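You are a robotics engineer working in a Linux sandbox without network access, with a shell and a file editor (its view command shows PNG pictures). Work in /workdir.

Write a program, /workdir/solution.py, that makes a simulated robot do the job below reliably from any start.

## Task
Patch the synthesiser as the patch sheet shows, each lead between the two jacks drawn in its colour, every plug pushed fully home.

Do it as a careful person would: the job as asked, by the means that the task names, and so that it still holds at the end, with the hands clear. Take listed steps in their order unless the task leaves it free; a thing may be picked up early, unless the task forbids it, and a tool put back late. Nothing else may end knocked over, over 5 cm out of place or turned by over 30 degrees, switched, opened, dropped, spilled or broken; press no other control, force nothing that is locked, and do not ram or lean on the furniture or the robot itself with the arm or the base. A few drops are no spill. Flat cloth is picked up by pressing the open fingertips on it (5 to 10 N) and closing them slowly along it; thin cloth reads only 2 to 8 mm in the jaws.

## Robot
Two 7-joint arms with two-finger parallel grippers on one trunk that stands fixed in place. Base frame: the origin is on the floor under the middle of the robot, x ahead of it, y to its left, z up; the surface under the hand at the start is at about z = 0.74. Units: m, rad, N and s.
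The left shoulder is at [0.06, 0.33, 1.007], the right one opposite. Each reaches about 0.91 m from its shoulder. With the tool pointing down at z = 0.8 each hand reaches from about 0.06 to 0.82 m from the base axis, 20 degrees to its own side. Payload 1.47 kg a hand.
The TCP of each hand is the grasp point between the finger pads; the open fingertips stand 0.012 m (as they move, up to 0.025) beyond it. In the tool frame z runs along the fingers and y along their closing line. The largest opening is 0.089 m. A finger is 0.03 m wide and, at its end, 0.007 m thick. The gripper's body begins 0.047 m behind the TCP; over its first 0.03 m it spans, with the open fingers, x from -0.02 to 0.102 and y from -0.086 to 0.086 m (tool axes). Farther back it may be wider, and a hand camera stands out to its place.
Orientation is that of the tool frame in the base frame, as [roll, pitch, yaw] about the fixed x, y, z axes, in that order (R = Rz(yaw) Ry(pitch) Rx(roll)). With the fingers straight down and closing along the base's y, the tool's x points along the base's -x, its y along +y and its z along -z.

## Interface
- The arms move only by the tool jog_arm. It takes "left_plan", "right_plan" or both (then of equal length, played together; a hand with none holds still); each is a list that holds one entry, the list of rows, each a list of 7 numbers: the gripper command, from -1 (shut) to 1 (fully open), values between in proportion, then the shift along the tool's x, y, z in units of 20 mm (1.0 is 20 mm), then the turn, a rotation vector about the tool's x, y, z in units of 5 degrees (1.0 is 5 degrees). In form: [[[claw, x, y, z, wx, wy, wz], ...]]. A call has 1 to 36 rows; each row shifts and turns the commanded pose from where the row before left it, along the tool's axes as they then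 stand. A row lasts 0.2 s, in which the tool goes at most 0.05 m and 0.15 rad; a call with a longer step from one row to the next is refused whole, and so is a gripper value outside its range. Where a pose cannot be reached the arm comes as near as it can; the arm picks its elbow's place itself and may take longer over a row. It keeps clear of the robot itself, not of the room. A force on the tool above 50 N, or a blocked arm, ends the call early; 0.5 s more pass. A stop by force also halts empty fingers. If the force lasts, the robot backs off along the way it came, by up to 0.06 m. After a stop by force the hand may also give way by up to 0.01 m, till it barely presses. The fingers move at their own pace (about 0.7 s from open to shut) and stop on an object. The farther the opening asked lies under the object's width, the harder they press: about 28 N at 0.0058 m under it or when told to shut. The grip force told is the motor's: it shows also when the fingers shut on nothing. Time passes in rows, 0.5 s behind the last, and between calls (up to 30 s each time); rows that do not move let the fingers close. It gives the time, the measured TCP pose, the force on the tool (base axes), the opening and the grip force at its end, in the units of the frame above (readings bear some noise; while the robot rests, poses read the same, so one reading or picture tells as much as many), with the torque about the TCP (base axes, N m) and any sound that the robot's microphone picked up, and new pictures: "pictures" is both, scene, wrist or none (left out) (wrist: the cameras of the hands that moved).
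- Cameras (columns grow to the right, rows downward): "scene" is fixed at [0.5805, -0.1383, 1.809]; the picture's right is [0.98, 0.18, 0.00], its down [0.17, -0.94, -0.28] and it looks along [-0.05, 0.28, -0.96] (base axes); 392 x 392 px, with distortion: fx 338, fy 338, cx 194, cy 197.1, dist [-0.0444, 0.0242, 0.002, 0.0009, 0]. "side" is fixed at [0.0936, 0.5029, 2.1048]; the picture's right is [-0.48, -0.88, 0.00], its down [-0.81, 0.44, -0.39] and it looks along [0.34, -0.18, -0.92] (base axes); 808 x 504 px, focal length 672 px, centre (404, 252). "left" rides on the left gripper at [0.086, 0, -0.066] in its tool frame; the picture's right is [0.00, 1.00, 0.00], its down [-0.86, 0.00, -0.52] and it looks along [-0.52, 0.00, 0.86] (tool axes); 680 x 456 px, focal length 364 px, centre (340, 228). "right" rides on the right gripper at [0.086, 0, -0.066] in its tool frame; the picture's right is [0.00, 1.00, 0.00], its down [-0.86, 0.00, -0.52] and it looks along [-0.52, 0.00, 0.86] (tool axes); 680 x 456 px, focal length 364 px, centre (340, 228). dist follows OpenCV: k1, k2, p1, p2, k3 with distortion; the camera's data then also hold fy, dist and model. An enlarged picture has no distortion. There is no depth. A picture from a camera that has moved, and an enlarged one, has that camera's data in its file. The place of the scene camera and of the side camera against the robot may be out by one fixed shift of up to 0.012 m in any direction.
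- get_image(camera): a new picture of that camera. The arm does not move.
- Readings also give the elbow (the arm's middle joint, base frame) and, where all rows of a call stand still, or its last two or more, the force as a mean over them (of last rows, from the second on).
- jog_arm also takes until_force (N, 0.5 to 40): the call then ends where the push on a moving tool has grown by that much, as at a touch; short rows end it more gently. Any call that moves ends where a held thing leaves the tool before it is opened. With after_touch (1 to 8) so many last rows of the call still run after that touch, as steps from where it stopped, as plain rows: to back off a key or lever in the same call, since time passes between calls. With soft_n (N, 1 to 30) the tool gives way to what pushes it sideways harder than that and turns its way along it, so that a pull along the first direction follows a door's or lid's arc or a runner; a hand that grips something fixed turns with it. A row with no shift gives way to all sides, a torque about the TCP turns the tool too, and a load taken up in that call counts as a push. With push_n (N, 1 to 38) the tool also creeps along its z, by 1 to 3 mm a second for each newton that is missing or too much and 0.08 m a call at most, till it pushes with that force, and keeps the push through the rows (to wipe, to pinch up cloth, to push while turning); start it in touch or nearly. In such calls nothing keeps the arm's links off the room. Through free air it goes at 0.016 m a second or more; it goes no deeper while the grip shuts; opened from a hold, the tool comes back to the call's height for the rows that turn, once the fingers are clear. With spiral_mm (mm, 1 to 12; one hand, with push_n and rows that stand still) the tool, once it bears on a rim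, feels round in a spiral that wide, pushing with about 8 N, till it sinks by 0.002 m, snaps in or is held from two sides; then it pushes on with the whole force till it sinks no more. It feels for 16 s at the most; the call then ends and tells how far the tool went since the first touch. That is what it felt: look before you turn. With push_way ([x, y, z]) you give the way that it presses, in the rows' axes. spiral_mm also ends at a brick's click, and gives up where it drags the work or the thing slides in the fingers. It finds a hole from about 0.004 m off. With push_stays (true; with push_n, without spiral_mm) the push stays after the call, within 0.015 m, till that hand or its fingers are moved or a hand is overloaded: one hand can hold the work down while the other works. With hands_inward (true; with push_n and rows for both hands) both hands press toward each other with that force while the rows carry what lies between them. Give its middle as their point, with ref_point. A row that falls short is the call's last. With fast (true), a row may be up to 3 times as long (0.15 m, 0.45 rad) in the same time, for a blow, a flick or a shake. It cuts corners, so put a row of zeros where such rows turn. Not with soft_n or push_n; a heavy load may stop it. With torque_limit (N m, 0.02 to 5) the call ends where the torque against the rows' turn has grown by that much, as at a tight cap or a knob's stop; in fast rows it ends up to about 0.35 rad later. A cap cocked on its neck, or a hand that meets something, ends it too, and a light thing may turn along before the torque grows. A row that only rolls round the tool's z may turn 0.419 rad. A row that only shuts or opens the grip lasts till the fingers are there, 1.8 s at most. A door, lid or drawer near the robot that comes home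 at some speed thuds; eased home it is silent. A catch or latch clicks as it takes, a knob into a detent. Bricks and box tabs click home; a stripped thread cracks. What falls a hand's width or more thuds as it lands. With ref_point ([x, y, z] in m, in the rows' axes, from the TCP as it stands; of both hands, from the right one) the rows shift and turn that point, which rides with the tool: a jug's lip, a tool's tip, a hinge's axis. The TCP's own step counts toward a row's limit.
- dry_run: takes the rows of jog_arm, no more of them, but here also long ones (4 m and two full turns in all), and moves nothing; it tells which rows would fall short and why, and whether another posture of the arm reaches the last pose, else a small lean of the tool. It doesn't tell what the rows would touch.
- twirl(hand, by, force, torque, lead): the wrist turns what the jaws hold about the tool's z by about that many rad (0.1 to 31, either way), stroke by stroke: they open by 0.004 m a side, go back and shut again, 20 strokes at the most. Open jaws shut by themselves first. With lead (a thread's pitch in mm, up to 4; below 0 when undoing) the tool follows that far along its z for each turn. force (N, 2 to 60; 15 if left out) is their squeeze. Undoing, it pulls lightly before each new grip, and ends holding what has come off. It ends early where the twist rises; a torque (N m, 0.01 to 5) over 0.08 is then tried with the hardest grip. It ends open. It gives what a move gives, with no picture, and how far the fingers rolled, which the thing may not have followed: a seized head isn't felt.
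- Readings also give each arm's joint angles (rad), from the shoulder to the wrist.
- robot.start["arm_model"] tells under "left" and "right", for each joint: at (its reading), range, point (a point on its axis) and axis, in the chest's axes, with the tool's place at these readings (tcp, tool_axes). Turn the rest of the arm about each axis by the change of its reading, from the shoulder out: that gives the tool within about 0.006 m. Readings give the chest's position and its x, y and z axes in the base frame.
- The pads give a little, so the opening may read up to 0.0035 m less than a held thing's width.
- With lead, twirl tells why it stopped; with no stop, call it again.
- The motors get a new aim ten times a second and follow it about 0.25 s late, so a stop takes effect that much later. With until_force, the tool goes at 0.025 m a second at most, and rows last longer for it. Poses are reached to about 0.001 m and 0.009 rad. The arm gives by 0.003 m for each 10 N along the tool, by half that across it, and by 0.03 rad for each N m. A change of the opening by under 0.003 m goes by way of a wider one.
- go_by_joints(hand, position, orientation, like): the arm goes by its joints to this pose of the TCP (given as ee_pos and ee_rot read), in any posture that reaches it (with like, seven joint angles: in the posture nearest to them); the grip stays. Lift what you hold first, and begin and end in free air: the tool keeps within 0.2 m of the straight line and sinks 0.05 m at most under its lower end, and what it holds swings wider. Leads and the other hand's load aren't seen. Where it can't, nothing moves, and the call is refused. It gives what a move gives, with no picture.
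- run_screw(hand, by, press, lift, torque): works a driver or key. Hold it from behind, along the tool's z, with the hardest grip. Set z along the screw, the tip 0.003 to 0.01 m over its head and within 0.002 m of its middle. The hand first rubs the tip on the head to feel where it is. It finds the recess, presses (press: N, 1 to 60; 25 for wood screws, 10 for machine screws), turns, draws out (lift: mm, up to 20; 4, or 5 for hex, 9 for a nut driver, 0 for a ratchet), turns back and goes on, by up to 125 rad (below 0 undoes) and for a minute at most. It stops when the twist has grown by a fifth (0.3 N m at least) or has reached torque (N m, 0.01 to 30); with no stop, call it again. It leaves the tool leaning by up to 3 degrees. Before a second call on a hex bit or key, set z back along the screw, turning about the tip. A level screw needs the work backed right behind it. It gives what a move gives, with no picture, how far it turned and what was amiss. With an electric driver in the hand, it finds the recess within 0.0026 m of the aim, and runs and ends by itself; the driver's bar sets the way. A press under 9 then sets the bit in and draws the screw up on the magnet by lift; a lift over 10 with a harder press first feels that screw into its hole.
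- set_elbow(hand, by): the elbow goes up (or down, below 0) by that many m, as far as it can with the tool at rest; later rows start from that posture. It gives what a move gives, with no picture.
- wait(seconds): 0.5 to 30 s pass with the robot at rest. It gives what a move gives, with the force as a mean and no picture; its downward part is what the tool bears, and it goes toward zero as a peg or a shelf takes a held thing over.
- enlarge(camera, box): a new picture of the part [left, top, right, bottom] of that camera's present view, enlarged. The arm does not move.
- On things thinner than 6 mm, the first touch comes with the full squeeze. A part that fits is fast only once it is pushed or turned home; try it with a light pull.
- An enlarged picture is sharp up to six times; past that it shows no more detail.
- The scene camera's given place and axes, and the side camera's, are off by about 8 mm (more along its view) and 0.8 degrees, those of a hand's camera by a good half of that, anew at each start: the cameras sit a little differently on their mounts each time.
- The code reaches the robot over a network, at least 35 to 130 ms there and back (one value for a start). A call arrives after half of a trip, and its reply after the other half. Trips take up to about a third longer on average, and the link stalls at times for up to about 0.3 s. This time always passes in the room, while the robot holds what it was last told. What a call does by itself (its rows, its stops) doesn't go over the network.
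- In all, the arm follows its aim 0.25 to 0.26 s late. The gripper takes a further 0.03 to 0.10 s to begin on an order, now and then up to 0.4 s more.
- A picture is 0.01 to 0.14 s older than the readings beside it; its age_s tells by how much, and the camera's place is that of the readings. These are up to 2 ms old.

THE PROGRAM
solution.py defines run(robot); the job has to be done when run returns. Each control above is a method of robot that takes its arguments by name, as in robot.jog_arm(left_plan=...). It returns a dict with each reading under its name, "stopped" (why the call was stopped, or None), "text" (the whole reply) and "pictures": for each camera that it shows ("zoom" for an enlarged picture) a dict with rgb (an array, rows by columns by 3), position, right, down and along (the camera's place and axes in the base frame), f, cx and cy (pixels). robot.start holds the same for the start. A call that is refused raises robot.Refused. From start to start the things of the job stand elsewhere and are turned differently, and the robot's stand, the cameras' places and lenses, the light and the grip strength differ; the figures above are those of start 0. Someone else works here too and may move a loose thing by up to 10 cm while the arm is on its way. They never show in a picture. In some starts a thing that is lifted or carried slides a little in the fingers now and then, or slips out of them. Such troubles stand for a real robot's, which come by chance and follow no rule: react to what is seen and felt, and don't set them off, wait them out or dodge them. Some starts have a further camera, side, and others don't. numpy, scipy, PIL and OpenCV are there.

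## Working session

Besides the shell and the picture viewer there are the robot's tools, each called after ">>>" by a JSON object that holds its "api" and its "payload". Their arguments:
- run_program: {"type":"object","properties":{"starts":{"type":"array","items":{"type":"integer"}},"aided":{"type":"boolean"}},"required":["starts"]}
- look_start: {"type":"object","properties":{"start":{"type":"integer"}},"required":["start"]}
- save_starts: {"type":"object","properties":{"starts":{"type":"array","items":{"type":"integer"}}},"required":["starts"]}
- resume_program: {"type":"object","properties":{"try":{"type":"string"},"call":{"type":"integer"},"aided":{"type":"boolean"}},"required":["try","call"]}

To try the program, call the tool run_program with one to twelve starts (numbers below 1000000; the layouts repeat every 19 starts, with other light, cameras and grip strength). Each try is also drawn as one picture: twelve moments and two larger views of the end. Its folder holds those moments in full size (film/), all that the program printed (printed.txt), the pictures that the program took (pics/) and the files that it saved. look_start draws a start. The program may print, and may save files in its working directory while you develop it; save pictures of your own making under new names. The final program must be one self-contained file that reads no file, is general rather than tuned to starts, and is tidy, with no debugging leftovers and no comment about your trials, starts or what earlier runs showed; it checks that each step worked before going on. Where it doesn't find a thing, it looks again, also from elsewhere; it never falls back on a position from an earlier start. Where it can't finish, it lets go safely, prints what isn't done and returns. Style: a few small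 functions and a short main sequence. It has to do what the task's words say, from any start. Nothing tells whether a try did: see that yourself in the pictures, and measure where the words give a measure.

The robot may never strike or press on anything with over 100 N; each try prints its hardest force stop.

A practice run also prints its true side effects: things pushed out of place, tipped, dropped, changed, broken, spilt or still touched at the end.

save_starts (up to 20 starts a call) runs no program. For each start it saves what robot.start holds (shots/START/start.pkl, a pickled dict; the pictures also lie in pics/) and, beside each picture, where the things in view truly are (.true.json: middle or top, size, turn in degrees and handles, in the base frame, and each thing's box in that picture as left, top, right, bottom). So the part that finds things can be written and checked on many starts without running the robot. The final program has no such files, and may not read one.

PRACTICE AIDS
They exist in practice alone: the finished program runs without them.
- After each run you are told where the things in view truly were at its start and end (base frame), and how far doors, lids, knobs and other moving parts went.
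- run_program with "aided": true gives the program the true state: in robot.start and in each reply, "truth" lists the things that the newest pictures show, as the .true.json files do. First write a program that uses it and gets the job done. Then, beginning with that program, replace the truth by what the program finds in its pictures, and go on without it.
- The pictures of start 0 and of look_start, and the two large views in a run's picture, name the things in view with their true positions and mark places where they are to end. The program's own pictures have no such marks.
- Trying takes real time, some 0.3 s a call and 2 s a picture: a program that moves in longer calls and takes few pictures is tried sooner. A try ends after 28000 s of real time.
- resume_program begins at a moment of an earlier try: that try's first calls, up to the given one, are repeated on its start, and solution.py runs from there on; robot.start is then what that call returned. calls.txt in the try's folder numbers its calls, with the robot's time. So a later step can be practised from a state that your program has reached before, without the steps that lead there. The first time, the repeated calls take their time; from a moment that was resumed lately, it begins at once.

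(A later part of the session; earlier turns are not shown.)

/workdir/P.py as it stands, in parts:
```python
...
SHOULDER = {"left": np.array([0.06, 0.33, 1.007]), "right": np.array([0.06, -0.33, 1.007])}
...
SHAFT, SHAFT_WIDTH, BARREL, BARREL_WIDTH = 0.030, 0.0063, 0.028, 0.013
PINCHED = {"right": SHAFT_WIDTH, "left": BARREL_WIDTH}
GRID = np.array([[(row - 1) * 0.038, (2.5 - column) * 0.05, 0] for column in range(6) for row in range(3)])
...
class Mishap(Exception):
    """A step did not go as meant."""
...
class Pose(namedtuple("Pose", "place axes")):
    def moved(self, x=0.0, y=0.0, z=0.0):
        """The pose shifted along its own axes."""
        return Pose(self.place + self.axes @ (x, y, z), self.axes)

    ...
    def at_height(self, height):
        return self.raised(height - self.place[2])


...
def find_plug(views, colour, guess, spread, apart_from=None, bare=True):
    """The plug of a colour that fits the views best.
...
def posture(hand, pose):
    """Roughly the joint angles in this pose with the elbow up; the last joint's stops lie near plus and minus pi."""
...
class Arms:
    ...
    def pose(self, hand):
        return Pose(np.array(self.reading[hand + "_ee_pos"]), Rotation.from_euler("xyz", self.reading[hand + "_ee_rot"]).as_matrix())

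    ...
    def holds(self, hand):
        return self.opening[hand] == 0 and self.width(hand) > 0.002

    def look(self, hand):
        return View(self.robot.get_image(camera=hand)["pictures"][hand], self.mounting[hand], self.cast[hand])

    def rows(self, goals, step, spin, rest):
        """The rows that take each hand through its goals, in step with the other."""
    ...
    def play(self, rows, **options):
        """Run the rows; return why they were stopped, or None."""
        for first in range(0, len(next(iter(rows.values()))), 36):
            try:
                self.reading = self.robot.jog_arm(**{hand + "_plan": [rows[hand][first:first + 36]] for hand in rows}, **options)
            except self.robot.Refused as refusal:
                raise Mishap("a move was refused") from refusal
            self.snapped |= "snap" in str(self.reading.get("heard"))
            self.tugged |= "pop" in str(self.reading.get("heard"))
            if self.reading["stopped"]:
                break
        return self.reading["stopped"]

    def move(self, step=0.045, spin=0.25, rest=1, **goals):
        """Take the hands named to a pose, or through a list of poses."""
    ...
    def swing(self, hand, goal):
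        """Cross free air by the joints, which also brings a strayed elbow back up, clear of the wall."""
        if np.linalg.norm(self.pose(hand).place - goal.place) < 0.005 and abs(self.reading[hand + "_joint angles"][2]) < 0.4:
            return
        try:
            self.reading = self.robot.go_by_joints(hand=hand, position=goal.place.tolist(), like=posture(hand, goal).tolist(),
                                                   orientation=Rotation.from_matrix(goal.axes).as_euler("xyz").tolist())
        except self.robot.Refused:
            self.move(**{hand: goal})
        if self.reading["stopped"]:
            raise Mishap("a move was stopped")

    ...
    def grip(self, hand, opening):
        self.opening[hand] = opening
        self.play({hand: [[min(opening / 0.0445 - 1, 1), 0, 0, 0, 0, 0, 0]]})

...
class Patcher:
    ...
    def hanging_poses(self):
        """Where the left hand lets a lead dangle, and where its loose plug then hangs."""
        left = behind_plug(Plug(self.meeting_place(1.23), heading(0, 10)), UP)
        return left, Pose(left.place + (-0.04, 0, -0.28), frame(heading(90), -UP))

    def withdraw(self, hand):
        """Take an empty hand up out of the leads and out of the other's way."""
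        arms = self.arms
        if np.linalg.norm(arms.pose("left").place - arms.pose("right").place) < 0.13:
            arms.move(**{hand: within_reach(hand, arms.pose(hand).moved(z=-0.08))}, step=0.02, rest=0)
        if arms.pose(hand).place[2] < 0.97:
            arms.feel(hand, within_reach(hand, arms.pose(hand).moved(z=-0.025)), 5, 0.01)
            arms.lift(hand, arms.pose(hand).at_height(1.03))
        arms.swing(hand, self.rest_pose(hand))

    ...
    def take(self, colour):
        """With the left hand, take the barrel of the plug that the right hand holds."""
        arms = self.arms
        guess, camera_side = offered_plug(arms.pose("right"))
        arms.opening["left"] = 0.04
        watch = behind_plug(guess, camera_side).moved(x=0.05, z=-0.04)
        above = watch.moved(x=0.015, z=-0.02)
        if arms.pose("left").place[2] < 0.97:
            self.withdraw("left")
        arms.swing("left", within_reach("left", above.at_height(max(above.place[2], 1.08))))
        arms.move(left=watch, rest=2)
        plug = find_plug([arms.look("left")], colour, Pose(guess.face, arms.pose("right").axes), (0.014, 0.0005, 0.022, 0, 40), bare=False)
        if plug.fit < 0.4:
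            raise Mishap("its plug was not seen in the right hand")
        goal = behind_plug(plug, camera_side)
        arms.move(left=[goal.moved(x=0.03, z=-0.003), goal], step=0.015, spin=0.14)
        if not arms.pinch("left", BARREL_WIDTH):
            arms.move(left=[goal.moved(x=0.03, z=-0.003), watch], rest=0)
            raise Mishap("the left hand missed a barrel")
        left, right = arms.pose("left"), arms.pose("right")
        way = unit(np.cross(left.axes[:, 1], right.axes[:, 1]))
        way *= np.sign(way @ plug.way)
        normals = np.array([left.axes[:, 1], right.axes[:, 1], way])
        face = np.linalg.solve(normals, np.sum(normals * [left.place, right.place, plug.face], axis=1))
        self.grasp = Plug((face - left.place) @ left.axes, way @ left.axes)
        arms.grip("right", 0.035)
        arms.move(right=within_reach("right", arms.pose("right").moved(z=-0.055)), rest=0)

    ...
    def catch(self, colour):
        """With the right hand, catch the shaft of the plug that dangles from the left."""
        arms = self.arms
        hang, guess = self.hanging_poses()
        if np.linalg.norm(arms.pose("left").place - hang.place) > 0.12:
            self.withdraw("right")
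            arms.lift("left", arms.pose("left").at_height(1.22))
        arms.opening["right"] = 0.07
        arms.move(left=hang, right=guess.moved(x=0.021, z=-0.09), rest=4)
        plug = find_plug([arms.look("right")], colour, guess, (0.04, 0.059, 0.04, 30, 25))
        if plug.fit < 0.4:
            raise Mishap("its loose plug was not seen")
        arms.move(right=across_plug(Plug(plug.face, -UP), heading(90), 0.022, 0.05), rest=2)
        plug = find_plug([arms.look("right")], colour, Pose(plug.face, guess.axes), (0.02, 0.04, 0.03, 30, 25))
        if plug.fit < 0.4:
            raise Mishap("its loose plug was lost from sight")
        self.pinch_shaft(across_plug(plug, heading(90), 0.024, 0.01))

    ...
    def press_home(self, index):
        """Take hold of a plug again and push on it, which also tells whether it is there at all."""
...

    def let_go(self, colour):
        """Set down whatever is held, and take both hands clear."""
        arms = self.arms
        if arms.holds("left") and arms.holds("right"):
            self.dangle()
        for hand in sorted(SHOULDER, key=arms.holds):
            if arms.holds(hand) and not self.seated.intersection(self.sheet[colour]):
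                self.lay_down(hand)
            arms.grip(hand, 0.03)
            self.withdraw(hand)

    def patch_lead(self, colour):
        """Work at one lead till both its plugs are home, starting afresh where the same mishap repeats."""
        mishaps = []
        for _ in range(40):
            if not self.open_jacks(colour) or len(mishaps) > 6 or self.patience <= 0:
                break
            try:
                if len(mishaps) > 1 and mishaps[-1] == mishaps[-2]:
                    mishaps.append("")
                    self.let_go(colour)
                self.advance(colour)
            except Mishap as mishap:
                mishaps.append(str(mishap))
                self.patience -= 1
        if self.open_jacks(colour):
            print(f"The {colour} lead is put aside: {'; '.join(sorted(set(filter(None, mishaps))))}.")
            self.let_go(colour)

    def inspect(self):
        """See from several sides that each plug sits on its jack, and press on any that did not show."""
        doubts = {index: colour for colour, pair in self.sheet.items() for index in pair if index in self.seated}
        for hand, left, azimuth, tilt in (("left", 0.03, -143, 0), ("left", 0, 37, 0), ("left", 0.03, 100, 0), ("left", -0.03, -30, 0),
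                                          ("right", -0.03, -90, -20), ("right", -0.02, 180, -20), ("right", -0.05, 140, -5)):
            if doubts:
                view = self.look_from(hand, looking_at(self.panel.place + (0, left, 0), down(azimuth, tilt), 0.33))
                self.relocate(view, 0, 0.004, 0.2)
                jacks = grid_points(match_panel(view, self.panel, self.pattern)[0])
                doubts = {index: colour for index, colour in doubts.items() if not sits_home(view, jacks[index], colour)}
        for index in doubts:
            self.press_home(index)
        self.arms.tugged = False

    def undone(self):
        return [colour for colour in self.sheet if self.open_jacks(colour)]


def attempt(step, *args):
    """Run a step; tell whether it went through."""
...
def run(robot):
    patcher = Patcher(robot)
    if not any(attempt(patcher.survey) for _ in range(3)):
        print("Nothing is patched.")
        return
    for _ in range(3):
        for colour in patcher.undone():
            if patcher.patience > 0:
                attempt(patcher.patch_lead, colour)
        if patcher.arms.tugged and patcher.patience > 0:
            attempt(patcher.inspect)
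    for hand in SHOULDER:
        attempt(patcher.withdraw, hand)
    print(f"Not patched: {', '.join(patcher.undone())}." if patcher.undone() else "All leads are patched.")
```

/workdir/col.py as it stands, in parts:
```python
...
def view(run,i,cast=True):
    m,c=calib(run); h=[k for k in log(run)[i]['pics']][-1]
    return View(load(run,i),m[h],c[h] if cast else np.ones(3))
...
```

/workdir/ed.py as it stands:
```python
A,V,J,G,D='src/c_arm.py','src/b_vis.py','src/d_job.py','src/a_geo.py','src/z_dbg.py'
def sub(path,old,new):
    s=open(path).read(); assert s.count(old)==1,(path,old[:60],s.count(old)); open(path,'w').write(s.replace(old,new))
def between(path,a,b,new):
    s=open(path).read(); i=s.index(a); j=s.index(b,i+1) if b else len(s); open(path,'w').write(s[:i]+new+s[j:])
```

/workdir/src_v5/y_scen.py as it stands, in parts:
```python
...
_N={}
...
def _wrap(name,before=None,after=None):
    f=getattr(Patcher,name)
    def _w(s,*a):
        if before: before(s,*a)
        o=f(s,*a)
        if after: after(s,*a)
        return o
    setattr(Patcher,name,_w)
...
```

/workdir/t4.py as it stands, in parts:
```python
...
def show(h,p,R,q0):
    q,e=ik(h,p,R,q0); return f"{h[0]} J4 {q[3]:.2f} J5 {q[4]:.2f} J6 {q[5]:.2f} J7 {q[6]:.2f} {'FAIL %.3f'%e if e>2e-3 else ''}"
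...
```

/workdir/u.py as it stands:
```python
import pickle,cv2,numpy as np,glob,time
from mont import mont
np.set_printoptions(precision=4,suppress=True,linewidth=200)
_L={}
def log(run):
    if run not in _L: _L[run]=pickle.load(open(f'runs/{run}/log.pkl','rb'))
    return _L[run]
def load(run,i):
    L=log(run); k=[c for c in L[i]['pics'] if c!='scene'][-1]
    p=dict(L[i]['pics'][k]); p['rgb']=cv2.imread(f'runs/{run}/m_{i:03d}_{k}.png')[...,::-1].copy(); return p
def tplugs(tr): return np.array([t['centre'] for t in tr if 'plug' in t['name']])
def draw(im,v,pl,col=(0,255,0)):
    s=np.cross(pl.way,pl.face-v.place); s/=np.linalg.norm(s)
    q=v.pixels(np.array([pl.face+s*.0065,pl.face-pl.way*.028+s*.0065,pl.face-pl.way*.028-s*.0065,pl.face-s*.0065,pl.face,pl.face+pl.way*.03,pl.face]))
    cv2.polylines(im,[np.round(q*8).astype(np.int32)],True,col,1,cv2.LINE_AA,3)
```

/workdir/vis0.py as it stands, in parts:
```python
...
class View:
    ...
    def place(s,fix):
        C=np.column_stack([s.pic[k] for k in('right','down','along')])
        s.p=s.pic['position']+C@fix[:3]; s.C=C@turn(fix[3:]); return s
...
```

```bash
cd /workdir && cp -r src src_v6 && python3 - <<'E'
from ed import *
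# sounds are noted for every kind of move
sub(A,'''    def look(self, hand):''','''    def note(self, reading):
        self.reading = reading
        self.snapped |= "snap" in str(reading.get("heard"))
        self.tugged |= "pop" in str(reading.get("heard"))

    def look(self, hand):''')
sub(A,'''                self.reading = self.robot.jog_arm(**{hand + "_plan": [rows[hand][first:first + 36]] for hand in rows}, **options)
''','''                self.note(self.robot.jog_arm(**{hand + "_plan": [rows[hand][first:first + 36]] for hand in rows}, **options))
''')
sub(A,'''            self.snapped |= "snap" in str(self.reading.get("heard"))
            self.tugged |= "pop" in str(self.reading.get("heard"))
''','')
sub(A,'''            self.reading = self.robot.go_by_joints(hand=hand, position=goal.place.tolist(), like=posture(hand, goal).tolist(),
                                                   orientation=Rotation.from_matrix(goal.axes).as_euler("xyz").tolist())
''','''            self.note(self.robot.go_by_joints(hand=hand, position=goal.place.tolist(), like=posture(hand, goal).tolist(),
                                              orientation=Rotation.from_matrix(goal.axes).as_euler("xyz").tolist()))
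''')
# a level hand backs off first
sub(J,'''        if np.linalg.norm(arms.pose("left").place - arms.pose("right").place) < 0.13:
''','''        level = arms.pose(hand).axes[2, 2] > -0.4
        if level or np.linalg.norm(arms.pose("left").place - arms.pose("right").place) < 0.13:
''')
# the dangling plug's height follows from the lead's length
sub(J,"(0.04, 0.059, 0.04, 30, 25)","(0.012, 0.059, 0.04, 30, 25)")
sub(J,"Pose(plug.face, guess.axes), (0.02, 0.04, 0.03, 30, 25))","Pose(plug.face, guess.axes).at_height(guess.place[2]), (0.01, 0.04, 0.03, 30, 25))")
sub(J,"left.place + (-0.04, 0, -0.28)","left.place + (-0.04, 0, -DANGLE)")
sub(G,"PINCHED = {","DANGLE = 0.28\nPINCHED = {")
between(J,"    def let_go(","    def patch_lead",'''    def let_go(self, colour):
        """Set down whatever is held, and take both hands clear."""
        arms = self.arms
        if arms.holds("left") and arms.holds("right") and not attempt(self.dangle):
            arms.grip("right", 0.05)
        for hand in sorted(SHOULDER, key=arms.holds):
            if arms.holds(hand) and not self.seated.intersection(self.sheet[colour]):
                attempt(self.lay_down, hand)
            arms.grip(hand, 0.03)
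            attempt(self.withdraw, hand)

''')
sub(J,'''each plug sits on its jack, and press on any that did not show."""''','''each plug sits on its jack; after a tug, press on any that did not show."""''')
sub(J,'''        for index in doubts:
            self.press_home(index)
        self.arms.tugged = False
''','''        if self.arms.tugged:
            for index in doubts:
                self.press_home(index)
        elif doubts:
            print(f"Pushed home, but hidden by other leads: a plug of {', '.join(sorted(set(doubts.values())))}.")
        self.arms.tugged = False
''')
sub(J,'''        if patcher.arms.tugged and patcher.patience > 0:
            attempt(patcher.inspect)
''','''        if attempt(patcher.inspect) and (not patcher.undone() or patcher.patience <= 0):
            break
''')
E
sed -i 's/^\(.*\)Pushed home, but hidden by other leads: a plug of /\1Pushed home but not made out in the last look: a plug of /' src/d_job.py
./mk.sh 9; cat src/y_scen.py mksc.py; cat > t18.py <<'E'
import P,sys
from col import *
from multiprocessing import Pool
R=pickle.load(open('x/catch.pkl','rb'))
def one(r):
    run,j,col,left=r[:4]; L=log(run); r1,r2=L[j-3],L[j]
    v1,v2=view(run,r1['args'][0][0][1]),view(run,r2['args'][0][0][1]); g=P.Pose(*r1['args'][2])
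    a=P.find_plug([v1],col,g,(0.012,0.059,0.04,30,25))
    b=P.find_plug([v2],col,P.Pose(a.face,g.axes).at_height(g.place[2]),(0.01,0.04,0.03,30,25))
    return a.fit,b.fit,r[4][2],r[5][2],*((b.face-r[7])*1000),*((b.face-left)*1000)
S=[r for k,r in enumerate(R) if not np.isnan(r[7][0]) or r[5][2]<.62 or r[4][2]<.62 or k%6==0]
X=np.array(Pool(2).map(one,S)); np.set_printoptions(precision=2,suppress=True,linewidth=160)
print(len(X),'fits new1,new2,old1,old2',np.percentile(X[:,:4],[0,5,50],axis=0).T)
print('err',np.nanpercentile(np.abs(X[:,4:7]),[50,90,100],axis=0).T); print('rel',np.percentile(X[:,7:],[0,50,100],axis=0).T)
for r,x in zip(S,X):
    if r[0]=='025_start3009' or min(x[:2])<.5: print(r[0],r[1],r[2],x)
E
python3 t18.py
```

```text
1128 solution.py

# ---- fault injection ----
_N={}
def _once(key,n=1):
    _N[key]=_N.get(key,0)+1; return _N[key]==n
def _note(t): _LOG.append(dict(name='MISHAP',who='INJECT',out=(t,),pics={}))
def _drop(a,hand):
    a.grip(hand,0.03); a.grip(hand,0)
def _wrap(name,before=None,after=None):
    f=getattr(Patcher,name)
    def _w(s,*a):
        if before: before(s,*a)
        o=f(s,*a)
        if after: after(s,*a)
        return o
    setattr(Patcher,name,_w)
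def _scenario(name):
    global _ONLY
    _ONLY='white,red'
    if name=='miss':
        def _b(s,i):
            if _once(('i',i)): _note('offset'); s.grasp=Plug(s.grasp.face+(0.012,0,0),s.grasp.way)
        _wrap('insert',_b); _ONLY='white'
    if name=='squeeze':
        def _b(s,c):
            if not _once('sq'): return
            h,v,p=s.search(c); q=lying_plug(v,c,p); a=s.arms; g=over_lying_plug(h,Plug((p.face+q.face)/2,p.way)).moved(x=-0.035)
            a.opening[h]=0.062; a.move(**{h:g.raised(0.03)}); a.feel(h,g.raised(-0.012),3,0.003); a.move(**{h:a.pose(h).raised(0.005)}); a.grip(h,0.0255); a.grip(h,0.05); _note('squeezed')
        _wrap('fetch',_b)
        def _b2(s):
            if not _once('pp'): return
            a=s.arms; s.press_home(5); _note('pressed home one')
            s.straddle(4,0.012); a.pinch('left',BARREL_WIDTH); a.move(left=a.pose('left').raised(0.012),step=0.004); s.leave_plug(); _note('pulled 12mm')
        _wrap('inspect',_b2)
    if name=='dropR':
        _wrap('present',after=lambda s:_once('d') and (_note('drop R'),_drop(s.arms,'right'))); _ONLY='white,green'
    if name=='dropA':
        _wrap('insert',before=lambda s,i:_once('d') and (_note('drop A'),_drop(s.arms,'left')))
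        _wrap('insert',before=lambda s,i:i==4 and _once('e') and (_note('drop B from R'),_drop(s.arms,'right'),s.arms.opening.update(right=0.03)))
    if name=='dropB':
        _wrap('insert',before=lambda s,i:i==8 and _once('d') and (_note('drop B'),_drop(s.arms,'left')))
    if name=='dropL':
        _wrap('pass_to_right',before=lambda s,c:_once('d') and (_note('drop L at meeting'),_drop(s.arms,'left'))); _ONLY='purple,yellow'
        def _b(s,i):
            if i==3 and _once('e'): _note('drop both'); _drop(s.arms,'right'); _drop(s.arms,'left')
        _wrap('insert',_b)
    if name=='pop':
        def _b(s):
            if _once('p'): s.unplug(5); s.seated.add(5); s.arms.move(left=s.arms.pose('left').moved(x=0.04)); s.leave_plug(); _note('popped 5')
        _wrap('inspect',_b)
    if name=='letgo':
        def _b(s,c):
            _N['t']=_N.get('t',0)+1
            if _N['t'] in (1,2): raise Mishap('fake take')
        _wrap('take',_b)
        def _b2(s,c):
            if c=='yellow':
                _N['c']=_N.get('c',0)+1
                if _N['c'] in (1,2): raise Mishap('fake catch')
        _wrap('catch',_b2); _ONLY='white,yellow'
_run2=run
def run(robot):
    name=_SCEN.get(tuple(np.round(robot.start['left_ee_pos']+robot.start['right_ee_pos'],3).tolist()))
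    print('scenario',name)
    if name: _scenario(name)
    _run2(robot)
# mksc.py start:scenario ...
import sys,subprocess,pickle,numpy as np
subprocess.run(['./mk.sh','9'],stdout=subprocess.DEVNULL); S={}
for a in sys.argv[1:]:
    s,n=a.split(':'); st=pickle.load(open(f'shots/{s}/start.pkl','rb')); S[tuple(np.round(list(st['left_ee_pos'])+list(st['right_ee_pos']),3).tolist())]=n
assert len(S)==len(sys.argv)-1
open('solution.py','a').write(f'\n_SCEN={S!r}\n'+open('src/y_scen.py').read()); import solution; print(S)
86 fits new1,new2,old1,old2 [[0.45 0.52 0.83]
 [0.38 0.51 0.79]
 [0.45 0.53 0.82]
 [0.43 0.51 0.79]]
err [[ 0.32  0.86  1.92]
 [ 1.32  4.26  9.18]
 [ 2.71  5.99 10.06]]
rel [[ -51.85  -40.9   -24.41]
 [ -11.34    2.78   27.23]
 [-287.3  -275.97 -269.21]]
022_start24680 125 pink [   0.5     0.58    0.5     0.58     nan     nan     nan  -40.2    11.41 -276.83]
023_start1009 539 orange [   0.45    0.42    0.45    0.43     nan     nan     nan  -43.27   -4.26 -277.8 ]
023_start1022 61 white [   0.47    0.38    0.47    0.5      nan     nan     nan  -40.73    2.81 -281.67]
024_start13 269 yellow [   0.52    0.49    0.52    0.5    -0.42   -2.58   -4.1   -40.18  -11.34 -281.52]
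025_start3009 67 white [   0.55    0.5     0.54    0.5      nan     nan     nan  -51.47   12.46 -287.3 ]
025_start3009 213 purple [   0.58    0.5     0.57    0.53     nan     nan     nan  -39.91   -8.29 -277.58]
025_start3009 291 yellow [   0.68    0.62    0.68    0.55     nan     nan     nan  -40.06   -7.31 -276.54]
025_start3009 369 blue [   0.64    0.55    0.63    0.59     nan     nan     nan  -39.38   -9.56 -280.09]
025_start3009 518 pink [   0.57    0.53    0.56    0.5      nan     nan     nan  -37.54    9.06 -278.7 ]
025_start3009 596 orange [   0.68    0.63    0.69    0.58     nan     nan     nan  -39.37   -0.27 -271.15]
025_start3009 609 orange [   0.71    0.6     0.7     0.6      nan     nan     nan  -40.36    3.23 -269.21]
```

```bash
cd /workdir && python3 - <<'E'
from ed import *
sub(J,'''        if plug.fit < 0.4:
            raise Mishap("its loose plug was not seen")''','''        if plug.fit < 0.33:
            raise Mishap("its loose plug was not seen")''')
sub(J,'''        if plug.fit < 0.4:
            raise Mishap("its loose plug was lost from sight")''','''        if plug.fit < 0.33:
            raise Mishap("its loose plug was lost from sight")''')
sub('src/y_scen.py',"    if name=='letgo':",'''    if name=='catchmiss':
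        def _b(s,g):
            if g.place[2]>1.05: return
            _N['t']=_N.get('t',0)+1
            if _N['t'] in (1,2): s.arms.move(right=g.moved(z=0.02),step=0.02,rest=0); raise Mishap('fake miss')
        _wrap('pinch_shaft',_b); _ONLY='purple,yellow'
    if name=='letgo':''')
sub(D,"_MAXM=7","_MAXM=9")
E
python3 mksc.py 7:catchmiss 17:letgo 2:dropR 6:dropA 11:dropB 14:dropL 1:pop 3:miss | cut -c1-100
```

```text
{(0.354, 0.298, 1.093, 0.389, -0.046, 1.052): 'catchmiss', (0.404, 0.35, 1.069, 0.388, -0.052, 1.097
```

>>> {"api": "run_program", "payload": {"starts": [7,17,2,6,11,14,1,3], "aided": true}}

```text
start 7: the program ran to its end; ended at 414 s after 187 calls; force stops 0; side effects: none; picture: runs/026_start7/film.png
truly, at the start (base frame, m): synthesiser cable middle [0.718, -0.1, 0.751]; synthesiser cable plug middle [0.617, -0.083, 0.754], turned -90.0 degrees; synthesiser cable plug middle [0.617, -0.117, 0.754], turned -90.0 degrees; synthesiser cable middle [0.644, 0.553, 0.751]; synthesiser cable plug middle [0.626, 0.452, 0.754], turned -1.0 degrees; synthesiser cable plug middle [0.66, 0.452, 0.754], turned -1.0 degrees; synthesiser cable middle [0.718, -0.238, 0.751]; synthesiser cable plug middle [0.617, -0.221, 0.754], turned -90.0 degrees; synthesiser cable plug middle [0.617, -0.255, 0.754], turned -90.0 degrees; synthesiser cable middle [0.506, 0.554, 0.751]; synthesiser cable plug middle [0.488, 0.454, 0.754], turned -1.0 degrees; synthesiser cable plug middle [0.522, 0.454, 0.754], turned -1.0 degrees; synthesiser cable middle [0.713, 0.552, 0.751]; synthesiser cable plug middle [0.695, 0.451, 0.754], turned -1.0 degrees; synthesiser cable plug middle [0.729, 0.451, 0.754], turned -1.0 degrees; synthesiser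 cable middle [0.718, -0.169, 0.751]
truly, at the end (base frame, m): synthesiser cable middle [0.718, -0.1, 0.751]; synthesiser cable plug middle [0.617, -0.083, 0.754], turned -90.0 degrees; synthesiser cable plug middle [0.617, -0.117, 0.754], turned -90.0 degrees; synthesiser cable middle [0.554, 0.267, 0.86]; synthesiser cable plug middle [0.491, 0.31, 0.795], turned -72.0 degrees; synthesiser cable plug middle [0.529, 0.21, 0.795], turned -100.0 degrees; synthesiser cable middle [0.718, -0.238, 0.751]; synthesiser cable plug middle [0.617, -0.221, 0.754], turned -90.0 degrees; synthesiser cable plug middle [0.617, -0.255, 0.754], turned -90.0 degrees; synthesiser cable middle [0.544, 0.215, 0.888]; synthesiser cable plug middle [0.491, 0.26, 0.795], turned -63.0 degrees; synthesiser cable plug middle [0.567, 0.16, 0.795], turned -124.0 degrees; synthesiser cable middle [0.713, 0.552, 0.751]; synthesiser cable plug middle [0.698, 0.453, 0.754], turned 3.0 degrees; synthesiser cable plug middle [0.729, 0.451, 0.755], turned -1.0 degrees; synthesiser cable middle [0.718, -0.169, 0.751]
scenario catchmiss
All leads are patched.
leads 2.0 mishaps 2

start 17: the program ran to its end; ended at 547 s after 211 calls; force stops 0; side effects: none; picture: runs/026_start17/film.png
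truly, at the start (base frame, m): synthesiser cable middle [0.718, -0.15, 0.751]; synthesiser cable plug middle [0.617, -0.133, 0.754], turned -90.0 degrees; synthesiser cable plug middle [0.617, -0.167, 0.754], turned -90.0 degrees; synthesiser cable middle [0.625, 0.496, 0.751]; synthesiser cable plug middle [0.604, 0.397, 0.754], turned -2.0 degrees; synthesiser cable plug middle [0.638, 0.395, 0.754], turned -2.0 degrees; synthesiser cable middle [0.718, -0.288, 0.751]; synthesiser cable plug middle [0.617, -0.271, 0.754], turned -90.0 degrees; synthesiser cable plug middle [0.617, -0.305, 0.754], turned -90.0 degrees; synthesiser cable middle [0.487, 0.501, 0.751]; synthesiser cable plug middle [0.466, 0.402, 0.754], turned -2.0 degrees; synthesiser cable plug middle [0.5, 0.4, 0.754], turned -2.0 degrees; synthesiser cable middle [0.694, 0.494, 0.751]; synthesiser cable plug middle [0.673, 0.394, 0.754], turned -2.0 degrees; synthesiser cable plug middle [0.707, 0.393, 0.754], turned -2.0 degrees; synthesiser cable middle [0.718, -0.219, 0.751]
truly, at the end (base frame, m): synthesiser cable middle [0.52, 0.247, 0.895]; synthesiser cable plug middle [0.539, 0.22, 0.795], turned 29.0 degrees; synthesiser cable plug middle [0.497, 0.267, 0.795], turned 137.0 degrees; synthesiser cable middle [0.628, 0.495, 0.751]; synthesiser cable plug middle [0.622, 0.394, 0.754], turned 6.0 degrees; synthesiser cable plug middle [0.636, 0.396, 0.754], turned -6.0 degrees; synthesiser cable middle [0.719, -0.287, 0.751]; synthesiser cable plug middle [0.62, -0.265, 0.755], turned -91.0 degrees; synthesiser cable plug middle [0.617, -0.305, 0.755], turned -90.0 degrees; synthesiser cable middle [0.6, 0.452, 0.756]; synthesiser cable plug middle [0.645, 0.376, 0.754], turned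 153.0 degrees; synthesiser cable plug middle [0.559, 0.343, 0.754], turned 180.0 degrees; synthesiser cable middle [0.694, 0.494, 0.751]; synthesiser cable plug middle [0.675, 0.394, 0.755], turned -2.0 degrees; synthesiser cable plug middle [0.707, 0.393, 0.755], turned -2.0 degrees; synthesiser cable middle [0.717, -0.22, 0.751]
scenario letgo
The yellow lead is put aside: a move was stopped; fake catch; its plug was not gripped.
leads 1.0 mishaps 10

start 2: the program ran to its end; ended at 410 s after 173 calls; force stops 0; side effects: none; picture: runs/026_start2/film.png
truly, at the start (base frame, m): synthesiser cable middle [0.774, -0.147, 0.751]; synthesiser cable plug middle [0.673, -0.131, 0.754], turned -89.0 degrees; synthesiser cable plug middle [0.673, -0.164, 0.754], turned -90.0 degrees; synthesiser cable middle [0.627, 0.501, 0.751]; synthesiser cable plug middle [0.607, 0.401, 0.754], turned -2.0 degrees; synthesiser cable plug middle [0.641, 0.4, 0.754], turned -2.0 degrees; synthesiser cable middle [0.775, -0.285, 0.751]; synthesiser cable plug middle [0.674, -0.269, 0.754], turned -89.0 degrees; synthesiser cable plug middle [0.675, -0.302, 0.754], turned -90.0 degrees; synthesiser cable middle [0.489, 0.505, 0.751]; synthesiser cable plug middle [0.469, 0.405, 0.754], turned -2.0 degrees; synthesiser cable plug middle [0.503, 0.404, 0.754], turned -2.0 degrees; synthesiser cable middle [0.696, 0.498, 0.751]; synthesiser cable plug middle [0.676, 0.398, 0.754], turned -2.0 degrees; synthesiser cable plug middle [0.71, 0.397, 0.754], turned -2.0 degrees; synthesiser cable middle [0.774, -0.216, 0.751]
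truly, at the end (base frame, m): synthesiser cable middle [0.618, 0.272, 0.883]; synthesiser cable plug middle [0.569, 0.289, 0.795], turned -52.0 degrees; synthesiser cable plug middle [0.606, 0.238, 0.795], turned -143.0 degrees; synthesiser cable middle [0.627, 0.501, 0.751]; synthesiser cable plug middle [0.607, 0.401, 0.754], turned -2.0 degrees; synthesiser cable plug middle [0.641, 0.4, 0.754], turned -2.0 degrees; synthesiser cable middle [0.775, -0.285, 0.751]; synthesiser cable plug middle [0.674, -0.269, 0.754], turned -89.0 degrees; synthesiser cable plug middle [0.675, -0.302, 0.755], turned -90.0 degrees; synthesiser cable middle [0.489, 0.505, 0.751]; synthesiser cable plug middle [0.469, 0.405, 0.754], turned -2.0 degrees; synthesiser cable plug middle [0.503, 0.404, 0.754], turned -2.0 degrees; synthesiser cable middle [0.696, 0.498, 0.751]; synthesiser cable plug middle [0.676, 0.398, 0.754], turned -2.0 degrees; synthesiser cable plug middle [0.71, 0.397, 0.754], turned -2.0 degrees; synthesiser cable middle [0.571, 0.118, 0.894]
scenario dropR
All leads are patched.
leads 2.0 mishaps 3

start 6: the program ran to its end; ended at 473 s after 210 calls; force stops 0; side effects: none; picture: runs/026_start6/film.png
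truly, at the start (base frame, m): synthesiser cable middle [0.72, -0.154, 0.751]; synthesiser cable plug middle [0.62, -0.136, 0.754], turned -90.0 degrees; synthesiser cable plug middle [0.62, -0.17, 0.754], turned -90.0 degrees; synthesiser cable middle [0.589, 0.491, 0.751]; synthesiser cable plug middle [0.572, 0.39, 0.754], turned 0.0 degrees; synthesiser cable plug middle [0.606, 0.39, 0.754], turned 0.0 degrees; synthesiser cable middle [0.719, -0.292, 0.751]; synthesiser cable plug middle [0.619, -0.274, 0.754], turned -90.0 degrees; synthesiser cable plug middle [0.619, -0.308, 0.754], turned -90.0 degrees; synthesiser cable middle [0.451, 0.491, 0.751]; synthesiser cable plug middle [0.434, 0.39, 0.754], turned 0.0 degrees; synthesiser cable plug middle [0.468, 0.39, 0.754], turned 0.0 degrees; synthesiser cable middle [0.658, 0.491, 0.751]; synthesiser cable plug middle [0.641, 0.39, 0.754], turned 0.0 degrees; synthesiser cable plug middle [0.675, 0.39, 0.754], turned 0.0 degrees; synthesiser cable middle [0.72, -0.223, 0.751]
truly, at the end (base frame, m): synthesiser cable middle [0.524, 0.249, 0.824]; synthesiser cable plug middle [0.564, 0.241, 0.795], turned -119.0 degrees; synthesiser cable plug middle [0.526, 0.291, 0.795], turned 93.0 degrees; synthesiser cable middle [0.589, 0.491, 0.751]; synthesiser cable plug middle [0.572, 0.39, 0.754], turned 0.0 degrees; synthesiser cable plug middle [0.606, 0.39, 0.754], turned 0.0 degrees; synthesiser cable middle [0.568, 0.223, 0.887]; synthesiser cable plug middle [0.564, 0.191, 0.795], turned 38.0 degrees; synthesiser cable plug middle [0.526, 0.241, 0.795], turned 125.0 degrees; synthesiser cable middle [0.451, 0.491, 0.751]; synthesiser cable plug middle [0.434, 0.39, 0.754], turned 0.0 degrees; synthesiser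 cable plug middle [0.468, 0.39, 0.754], turned -1.0 degrees; synthesiser cable middle [0.658, 0.491, 0.751]; synthesiser cable plug middle [0.641, 0.39, 0.754], turned 0.0 degrees; synthesiser cable plug middle [0.675, 0.39, 0.754], turned 0.0 degrees; synthesiser cable middle [0.72, -0.223, 0.751]
scenario dropA
All leads are patched.
leads 2.0 mishaps 5

start 11: the program ran to its end; ended at 383 s after 169 calls; force stops 0; side effects: none; picture: runs/026_start11/film.png
truly, at the start (base frame, m): synthesiser cable middle [0.818, -0.15, 0.751]; synthesiser cable plug middle [0.717, -0.133, 0.754], turned -90.0 degrees; synthesiser cable plug middle [0.717, -0.167, 0.754], turned -90.0 degrees; synthesiser cable middle [0.689, 0.491, 0.751]; synthesiser cable plug middle [0.672, 0.39, 0.754], turned 0.0 degrees; synthesiser cable plug middle [0.706, 0.39, 0.754], turned 0.0 degrees; synthesiser cable middle [0.818, -0.288, 0.751]; synthesiser cable plug middle [0.717, -0.271, 0.754], turned -90.0 degrees; synthesiser cable plug middle [0.717, -0.305, 0.754], turned -90.0 degrees; synthesiser cable middle [0.551, 0.491, 0.751]; synthesiser cable plug middle [0.534, 0.39, 0.754], turned 0.0 degrees; synthesiser cable plug middle [0.568, 0.39, 0.754], turned 0.0 degrees; synthesiser cable middle [0.758, 0.491, 0.751]; synthesiser cable plug middle [0.741, 0.39, 0.754], turned 0.0 degrees; synthesiser cable plug middle [0.775, 0.39, 0.754], turned 0.0 degrees; synthesiser cable middle [0.818, -0.219, 0.751]
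truly, at the end (base frame, m): synthesiser cable middle [0.63, 0.263, 0.889]; synthesiser cable plug middle [0.639, 0.223, 0.795], turned 35.0 degrees; synthesiser cable plug middle [0.596, 0.269, 0.795], turned 133.0 degrees; synthesiser cable middle [0.689, 0.491, 0.751]; synthesiser cable plug middle [0.672, 0.39, 0.754], turned 0.0 degrees; synthesiser cable plug middle [0.706, 0.39, 0.754], turned 0.0 degrees; synthesiser cable middle [0.635, 0.204, 0.89]; synthesiser cable plug middle [0.643, 0.173, 0.795], turned 34.0 degrees; synthesiser cable plug middle [0.601, 0.219, 0.795], turned 135.0 degrees; synthesiser cable middle [0.551, 0.491, 0.751]; synthesiser cable plug middle [0.534, 0.39, 0.754], turned 0.0 degrees; synthesiser cable plug middle [0.568, 0.39, 0.754], turned 0.0 degrees; synthesiser cable middle [0.758, 0.491, 0.751]; synthesiser cable plug middle [0.741, 0.39, 0.754], turned 0.0 degrees; synthesiser cable plug middle [0.775, 0.39, 0.754], turned 0.0 degrees; synthesiser cable middle [0.817, -0.219, 0.751]
scenario dropB
All leads are patched.
leads 2.0 mishaps 2

start 14: the program ran to its end; ended at 601 s after 241 calls; force stops 0; side effects: patch purple a on the floor; patch purple b on the floor; patch yellow b is still touched; patch yellow is still touched; picture: runs/026_start14/film.png
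truly, at the start (base frame, m): synthesiser cable middle [0.718, -0.151, 0.751]; synthesiser cable plug middle [0.617, -0.134, 0.754], turned -90.0 degrees; synthesiser cable plug middle [0.617, -0.167, 0.754], turned -90.0 degrees; synthesiser cable middle [0.586, 0.503, 0.751]; synthesiser cable plug middle [0.572, 0.402, 0.754], turned 2.0 degrees; synthesiser cable plug middle [0.606, 0.403, 0.754], turned 2.0 degrees; synthesiser cable middle [0.718, -0.289, 0.751]; synthesiser cable plug middle [0.617, -0.272, 0.754], turned -90.0 degrees; synthesiser cable plug middle [0.617, -0.305, 0.754], turned -90.0 degrees; synthesiser cable middle [0.448, 0.498, 0.751]; synthesiser cable plug middle [0.434, 0.397, 0.754], turned 2.0 degrees; synthesiser cable plug middle [0.468, 0.398, 0.754], turned 2.0 degrees; synthesiser cable middle [0.655, 0.505, 0.751]; synthesiser cable plug middle [0.641, 0.404, 0.754], turned 2.0 degrees; synthesiser cable plug middle [0.675, 0.405, 0.754], turned 2.0 degrees; synthesiser cable middle [0.718, -0.22, 0.751]
truly, at the end (base frame, m): synthesiser cable middle [0.716, -0.139, 0.751]; synthesiser cable plug middle [0.62, -0.102, 0.755], turned -103.0 degrees; synthesiser cable plug middle [0.618, -0.124, 0.755], turned -109.0 degrees; synthesiser cable middle [0.265, 0.068, 0.003]; synthesiser cable middle [0.718, -0.289, 0.751]; synthesiser cable plug middle [0.617, -0.272, 0.754], turned -90.0 degrees; synthesiser cable plug middle [0.617, -0.305, 0.754], turned -90.0 degrees; synthesiser cable middle [0.607, -0.143, 1.174]; synthesiser cable plug middle [0.614, -0.131, 1.019], turned 96.0 degrees; synthesiser cable plug middle [0.614, -0.115, 1.231], turned -90.0 degrees; synthesiser cable middle [0.655, 0.505, 0.751];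 synthesiser cable plug middle [0.641, 0.404, 0.754], turned 2.0 degrees; synthesiser cable plug middle [0.675, 0.405, 0.755], turned 2.0 degrees; synthesiser cable middle [0.718, -0.222, 0.751]; synthesiser cable plug middle [0.619, -0.213, 0.755], turned -85.0 degrees; synthesiser cable plug middle [0.617, -0.239, 0.755], turned -89.0 degrees
scenario dropL
The purple lead is put aside: it was no longer where it had been seen; it was not found; the right hand missed a plug's shaft.
leads 0.0 mishaps 10

start 1: the program ran to its end; ended at 322 s after 139 calls; force stops 0; side effects: none; picture: runs/026_start1/film.png
truly, at the start (base frame, m): synthesiser cable middle [0.718, -0.151, 0.751]; synthesiser cable plug middle [0.617, -0.134, 0.754], turned -90.0 degrees; synthesiser cable plug middle [0.617, -0.167, 0.754], turned -90.0 degrees; synthesiser cable middle [0.604, 0.502, 0.751]; synthesiser cable plug middle [0.588, 0.402, 0.754], turned 1.0 degrees; synthesiser cable plug middle [0.622, 0.402, 0.754], turned 1.0 degrees; synthesiser cable middle [0.718, -0.289, 0.751]; synthesiser cable plug middle [0.617, -0.272, 0.754], turned -90.0 degrees; synthesiser cable plug middle [0.617, -0.305, 0.754], turned -90.0 degrees; synthesiser cable middle [0.466, 0.501, 0.751]; synthesiser cable plug middle [0.45, 0.4, 0.754], turned 1.0 degrees; synthesiser cable plug middle [0.484, 0.401, 0.754], turned 1.0 degrees; synthesiser cable middle [0.673, 0.503, 0.751]; synthesiser cable plug middle [0.657, 0.402, 0.754], turned 1.0 degrees; synthesiser cable plug middle [0.691, 0.403, 0.754], turned 1.0 degrees; synthesiser cable middle [0.718, -0.22, 0.751]
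truly, at the end (base frame, m): synthesiser cable middle [0.574, 0.281, 0.849]; synthesiser cable plug middle [0.553, 0.223, 0.795], turned 40.0 degrees; synthesiser cable plug middle [0.515, 0.273, 0.795], turned 119.0 degrees; synthesiser cable middle [0.604, 0.502, 0.751]; synthesiser cable plug middle [0.588, 0.402, 0.754], turned 1.0 degrees; synthesiser cable plug middle [0.622, 0.402, 0.754], turned 1.0 degrees; synthesiser cable middle [0.545, 0.215, 0.852]; synthesiser cable plug middle [0.553, 0.173, 0.795], turned 29.0 degrees; synthesiser cable plug middle [0.515, 0.223, 0.795], turned 128.0 degrees; synthesiser cable middle [0.466, 0.501, 0.751]; synthesiser cable plug middle [0.45, 0.4, 0.754], turned 1.0 degrees; synthesiser cable plug middle [0.484, 0.401, 0.754], turned 1.0 degrees; synthesiser cable middle [0.673, 0.503, 0.751]; synthesiser cable plug middle [0.657, 0.402, 0.754], turned 1.0 degrees; synthesiser cable plug middle [0.691, 0.403, 0.754], turned 1.0 degrees; synthesiser cable middle [0.718, -0.22, 0.751]
scenario pop
Trouble: the fingers could not get down beside a plug.
All leads are patched.
leads 2.0 mishaps 1

start 3: the program ran to its end; ended at 277 s after 116 calls; force stops 0; side effects: none; picture: runs/026_start3/film.png
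truly, at the start (base frame, m): synthesiser cable middle [0.818, -0.151, 0.751]; synthesiser cable plug middle [0.717, -0.134, 0.754], turned -90.0 degrees; synthesiser cable plug middle [0.717, -0.167, 0.754], turned -90.0 degrees; synthesiser cable middle [0.685, 0.496, 0.751]; synthesiser cable plug middle [0.669, 0.395, 0.754], turned 1.0 degrees; synthesiser cable plug middle [0.703, 0.395, 0.754], turned 1.0 degrees; synthesiser cable middle [0.818, -0.289, 0.751]; synthesiser cable plug middle [0.717, -0.272, 0.754], turned -90.0 degrees; synthesiser cable plug middle [0.717, -0.305, 0.754], turned -90.0 degrees; synthesiser cable middle [0.547, 0.494, 0.751]; synthesiser cable plug middle [0.531, 0.393, 0.754], turned 1.0 degrees; synthesiser cable plug middle [0.565, 0.394, 0.754], turned 1.0 degrees; synthesiser cable middle [0.754, 0.496, 0.751]; synthesiser cable plug middle [0.738, 0.396, 0.754], turned 1.0 degrees; synthesiser cable plug middle [0.772, 0.396, 0.754], turned 1.0 degrees; synthesiser cable middle [0.818, -0.22, 0.751]
truly, at the end (base frame, m): synthesiser cable middle [0.644, 0.254, 0.892]; synthesiser cable plug middle [0.654, 0.22, 0.795], turned 38.0 degrees; synthesiser cable plug middle [0.612, 0.266, 0.795], turned 132.0 degrees; synthesiser cable middle [0.685, 0.496, 0.751]; synthesiser cable plug middle [0.669, 0.395, 0.754], turned 1.0 degrees; synthesiser cable plug middle [0.703, 0.395, 0.754], turned 1.0 degrees; synthesiser cable middle [0.818, -0.289, 0.751]; synthesiser cable plug middle [0.717, -0.272, 0.754], turned -90.0 degrees; synthesiser cable plug middle [0.717, -0.305, 0.754], turned -90.0 degrees; synthesiser cable middle [0.547, 0.494, 0.751]; synthesiser cable plug middle [0.531, 0.393, 0.754], turned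 1.0 degrees; synthesiser cable plug middle [0.565, 0.394, 0.754], turned 1.0 degrees; synthesiser cable middle [0.754, 0.496, 0.751]; synthesiser cable plug middle [0.738, 0.396, 0.754], turned 1.0 degrees; synthesiser cable plug middle [0.772, 0.396, 0.754], turned 1.0 degrees; synthesiser cable middle [0.817, -0.22, 0.751]
scenario miss
All leads are patched.
leads 1.0 mishaps 3
```

```bash
cd /workdir && python3 sm.py 026 16
```

```text
== 026_start1 S=(0.52,0.15) n=196 t=321 real=10min elbow 0.249@2 scenario pop / Trouble: the fingers could not get down beside a plug. / All leads are patched. / leads 2.0 mishaps 1
   182 red attempt.unplug.straddle: the fingers could not get down beside a plug
== 026_start2 S=(0.57,0.16) n=260 t=410 real=12min elbow 0.192@11 scenario dropR / All leads are patched. / leads 2.0 mishaps 3
   54 white INJECT: drop R
   55 white grip: heard: thud
   65 white take: the left hand missed a barrel
   89 white fetch.pick_up: its plug was not gripped
== 026_start3 S=(0.62,0.14) n=157 t=277 real=10min elbow 0.246@2 scenario miss / All leads are patched. / leads 1.0 mishaps 3
   71 white INJECT: offset
   79 white went [ 2.8  7.5 -0.5] NOSNAP
   82 white went [ -3.1   3.  -10.7] NOSNAP
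   85 white went [-0.9 -1.2 -8.4] NOSNAP
   97 white plug_first: a plug would not go into its jack
   122 white went [ -3.3   0.3 -29.7] snap
   134 white INJECT: offset
   142 white went [ -8.8  -9.5 -30.7] snap
== 026_start6 S=(0.53,0.17) n=307 t=473 real=14min elbow 0.177@28 scenario dropA / All leads are patched. / leads 2.0 mishaps 5
   71 white INJECT: drop A
   72 white plug_first.grip: heard: thud
   78 white plug_first.insert: a plug slipped out on the way to its jack
   98 white catch: its loose plug was lost from sight
   108 white catch.pinch_shaft: the right hand missed a plug's shaft
   125 white went [ -1.5  -0.1 -33. ] snap
   187 red INJECT: drop B from R
   201 red look_from.withdraw.move: heard: thud
   215 red unplug.move: heard: pop
   234 red went [ -1.    0.1 -31.5] snap
== 026_start7 S=(0.53,0.19) n=260 t=414 real=12min elbow 0.287@2 scenario catchmiss / All leads are patched. / leads 2.0 mishaps 2
   77 purple catch: fake miss
   85 purple catch: fake miss
== 026_start11 S=(0.61,0.14) n=235 t=383 real=13min elbow 0.256@2 scenario dropB / All leads are patched. / leads 2.0 mishaps 2
   158 red INJECT: drop B
   159 red plug_second.grip: heard: thud
   165 red plug_second.insert: a plug slipped out on the way to its jack
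   181 red unplug.move: heard: pop
== 026_start14 S=(0.53,0.16) n=366 t=600 real=12min elbow 0.204@51  The purple lead is put aside: it was no longer where it had been seen; it was not found; the right hand missed a plug's shaft. / leads 0.0 mishaps 10
   53 purple INJECT: drop L at meeting
   54 purple grip: heard: thud, thud
   56 purple pass_to_right.move: heard: thud, thud, thud, thud
   63 purple pass_to_right.pinch_shaft: the right hand missed a plug's shaft
   109 purple fetch.search: it was not found
   154 purple fetch.search: it was not found
   188 purple fetch: it was no longer where it had been seen
   235 purple fetch.search: it was not found
   280 purple fetch.search: it was not found
   330 yellow INJECT: drop both
   333 yellow plug_first.grip: heard: thud
   339 yellow plug_first.insert: a plug slipped out on the way to its jack
   362 yellow catch.pinch_shaft: the right hand missed a plug's shaft
== 026_start17 S=(0.51,0.14) n=320 t=547 real=14min elbow 0.266@196 scenario letgo / The yellow lead is put aside: a move was stopped; fake catch; its plug was not gripped. / leads 1.0 mishaps 10
   54 white attempt.advance: fake take
   56 white attempt.advance: fake take
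   167 yellow attempt.advance: fake catch
   168 yellow attempt.advance: fake catch
   177 yellow attempt.withdraw.swing: heard: thud
   196 yellow fetch.move: the left forearm leant on something, up to 59 N
   197 yellow fetch.move: a move was stopped
   198 yellow pass_to_right.move: the left forearm leant on something, up to 18 N
   199 yellow pass_to_right.move: a move was stopped
   229 yellow fetch.pick_up: its plug was not gripped
   264 yellow fetch.pick_up: its plug was not gripped
   289 yellow fetch.pick_up: its plug was not gripped
   316 yellow fetch.pick_up: its plug was not gripped
```

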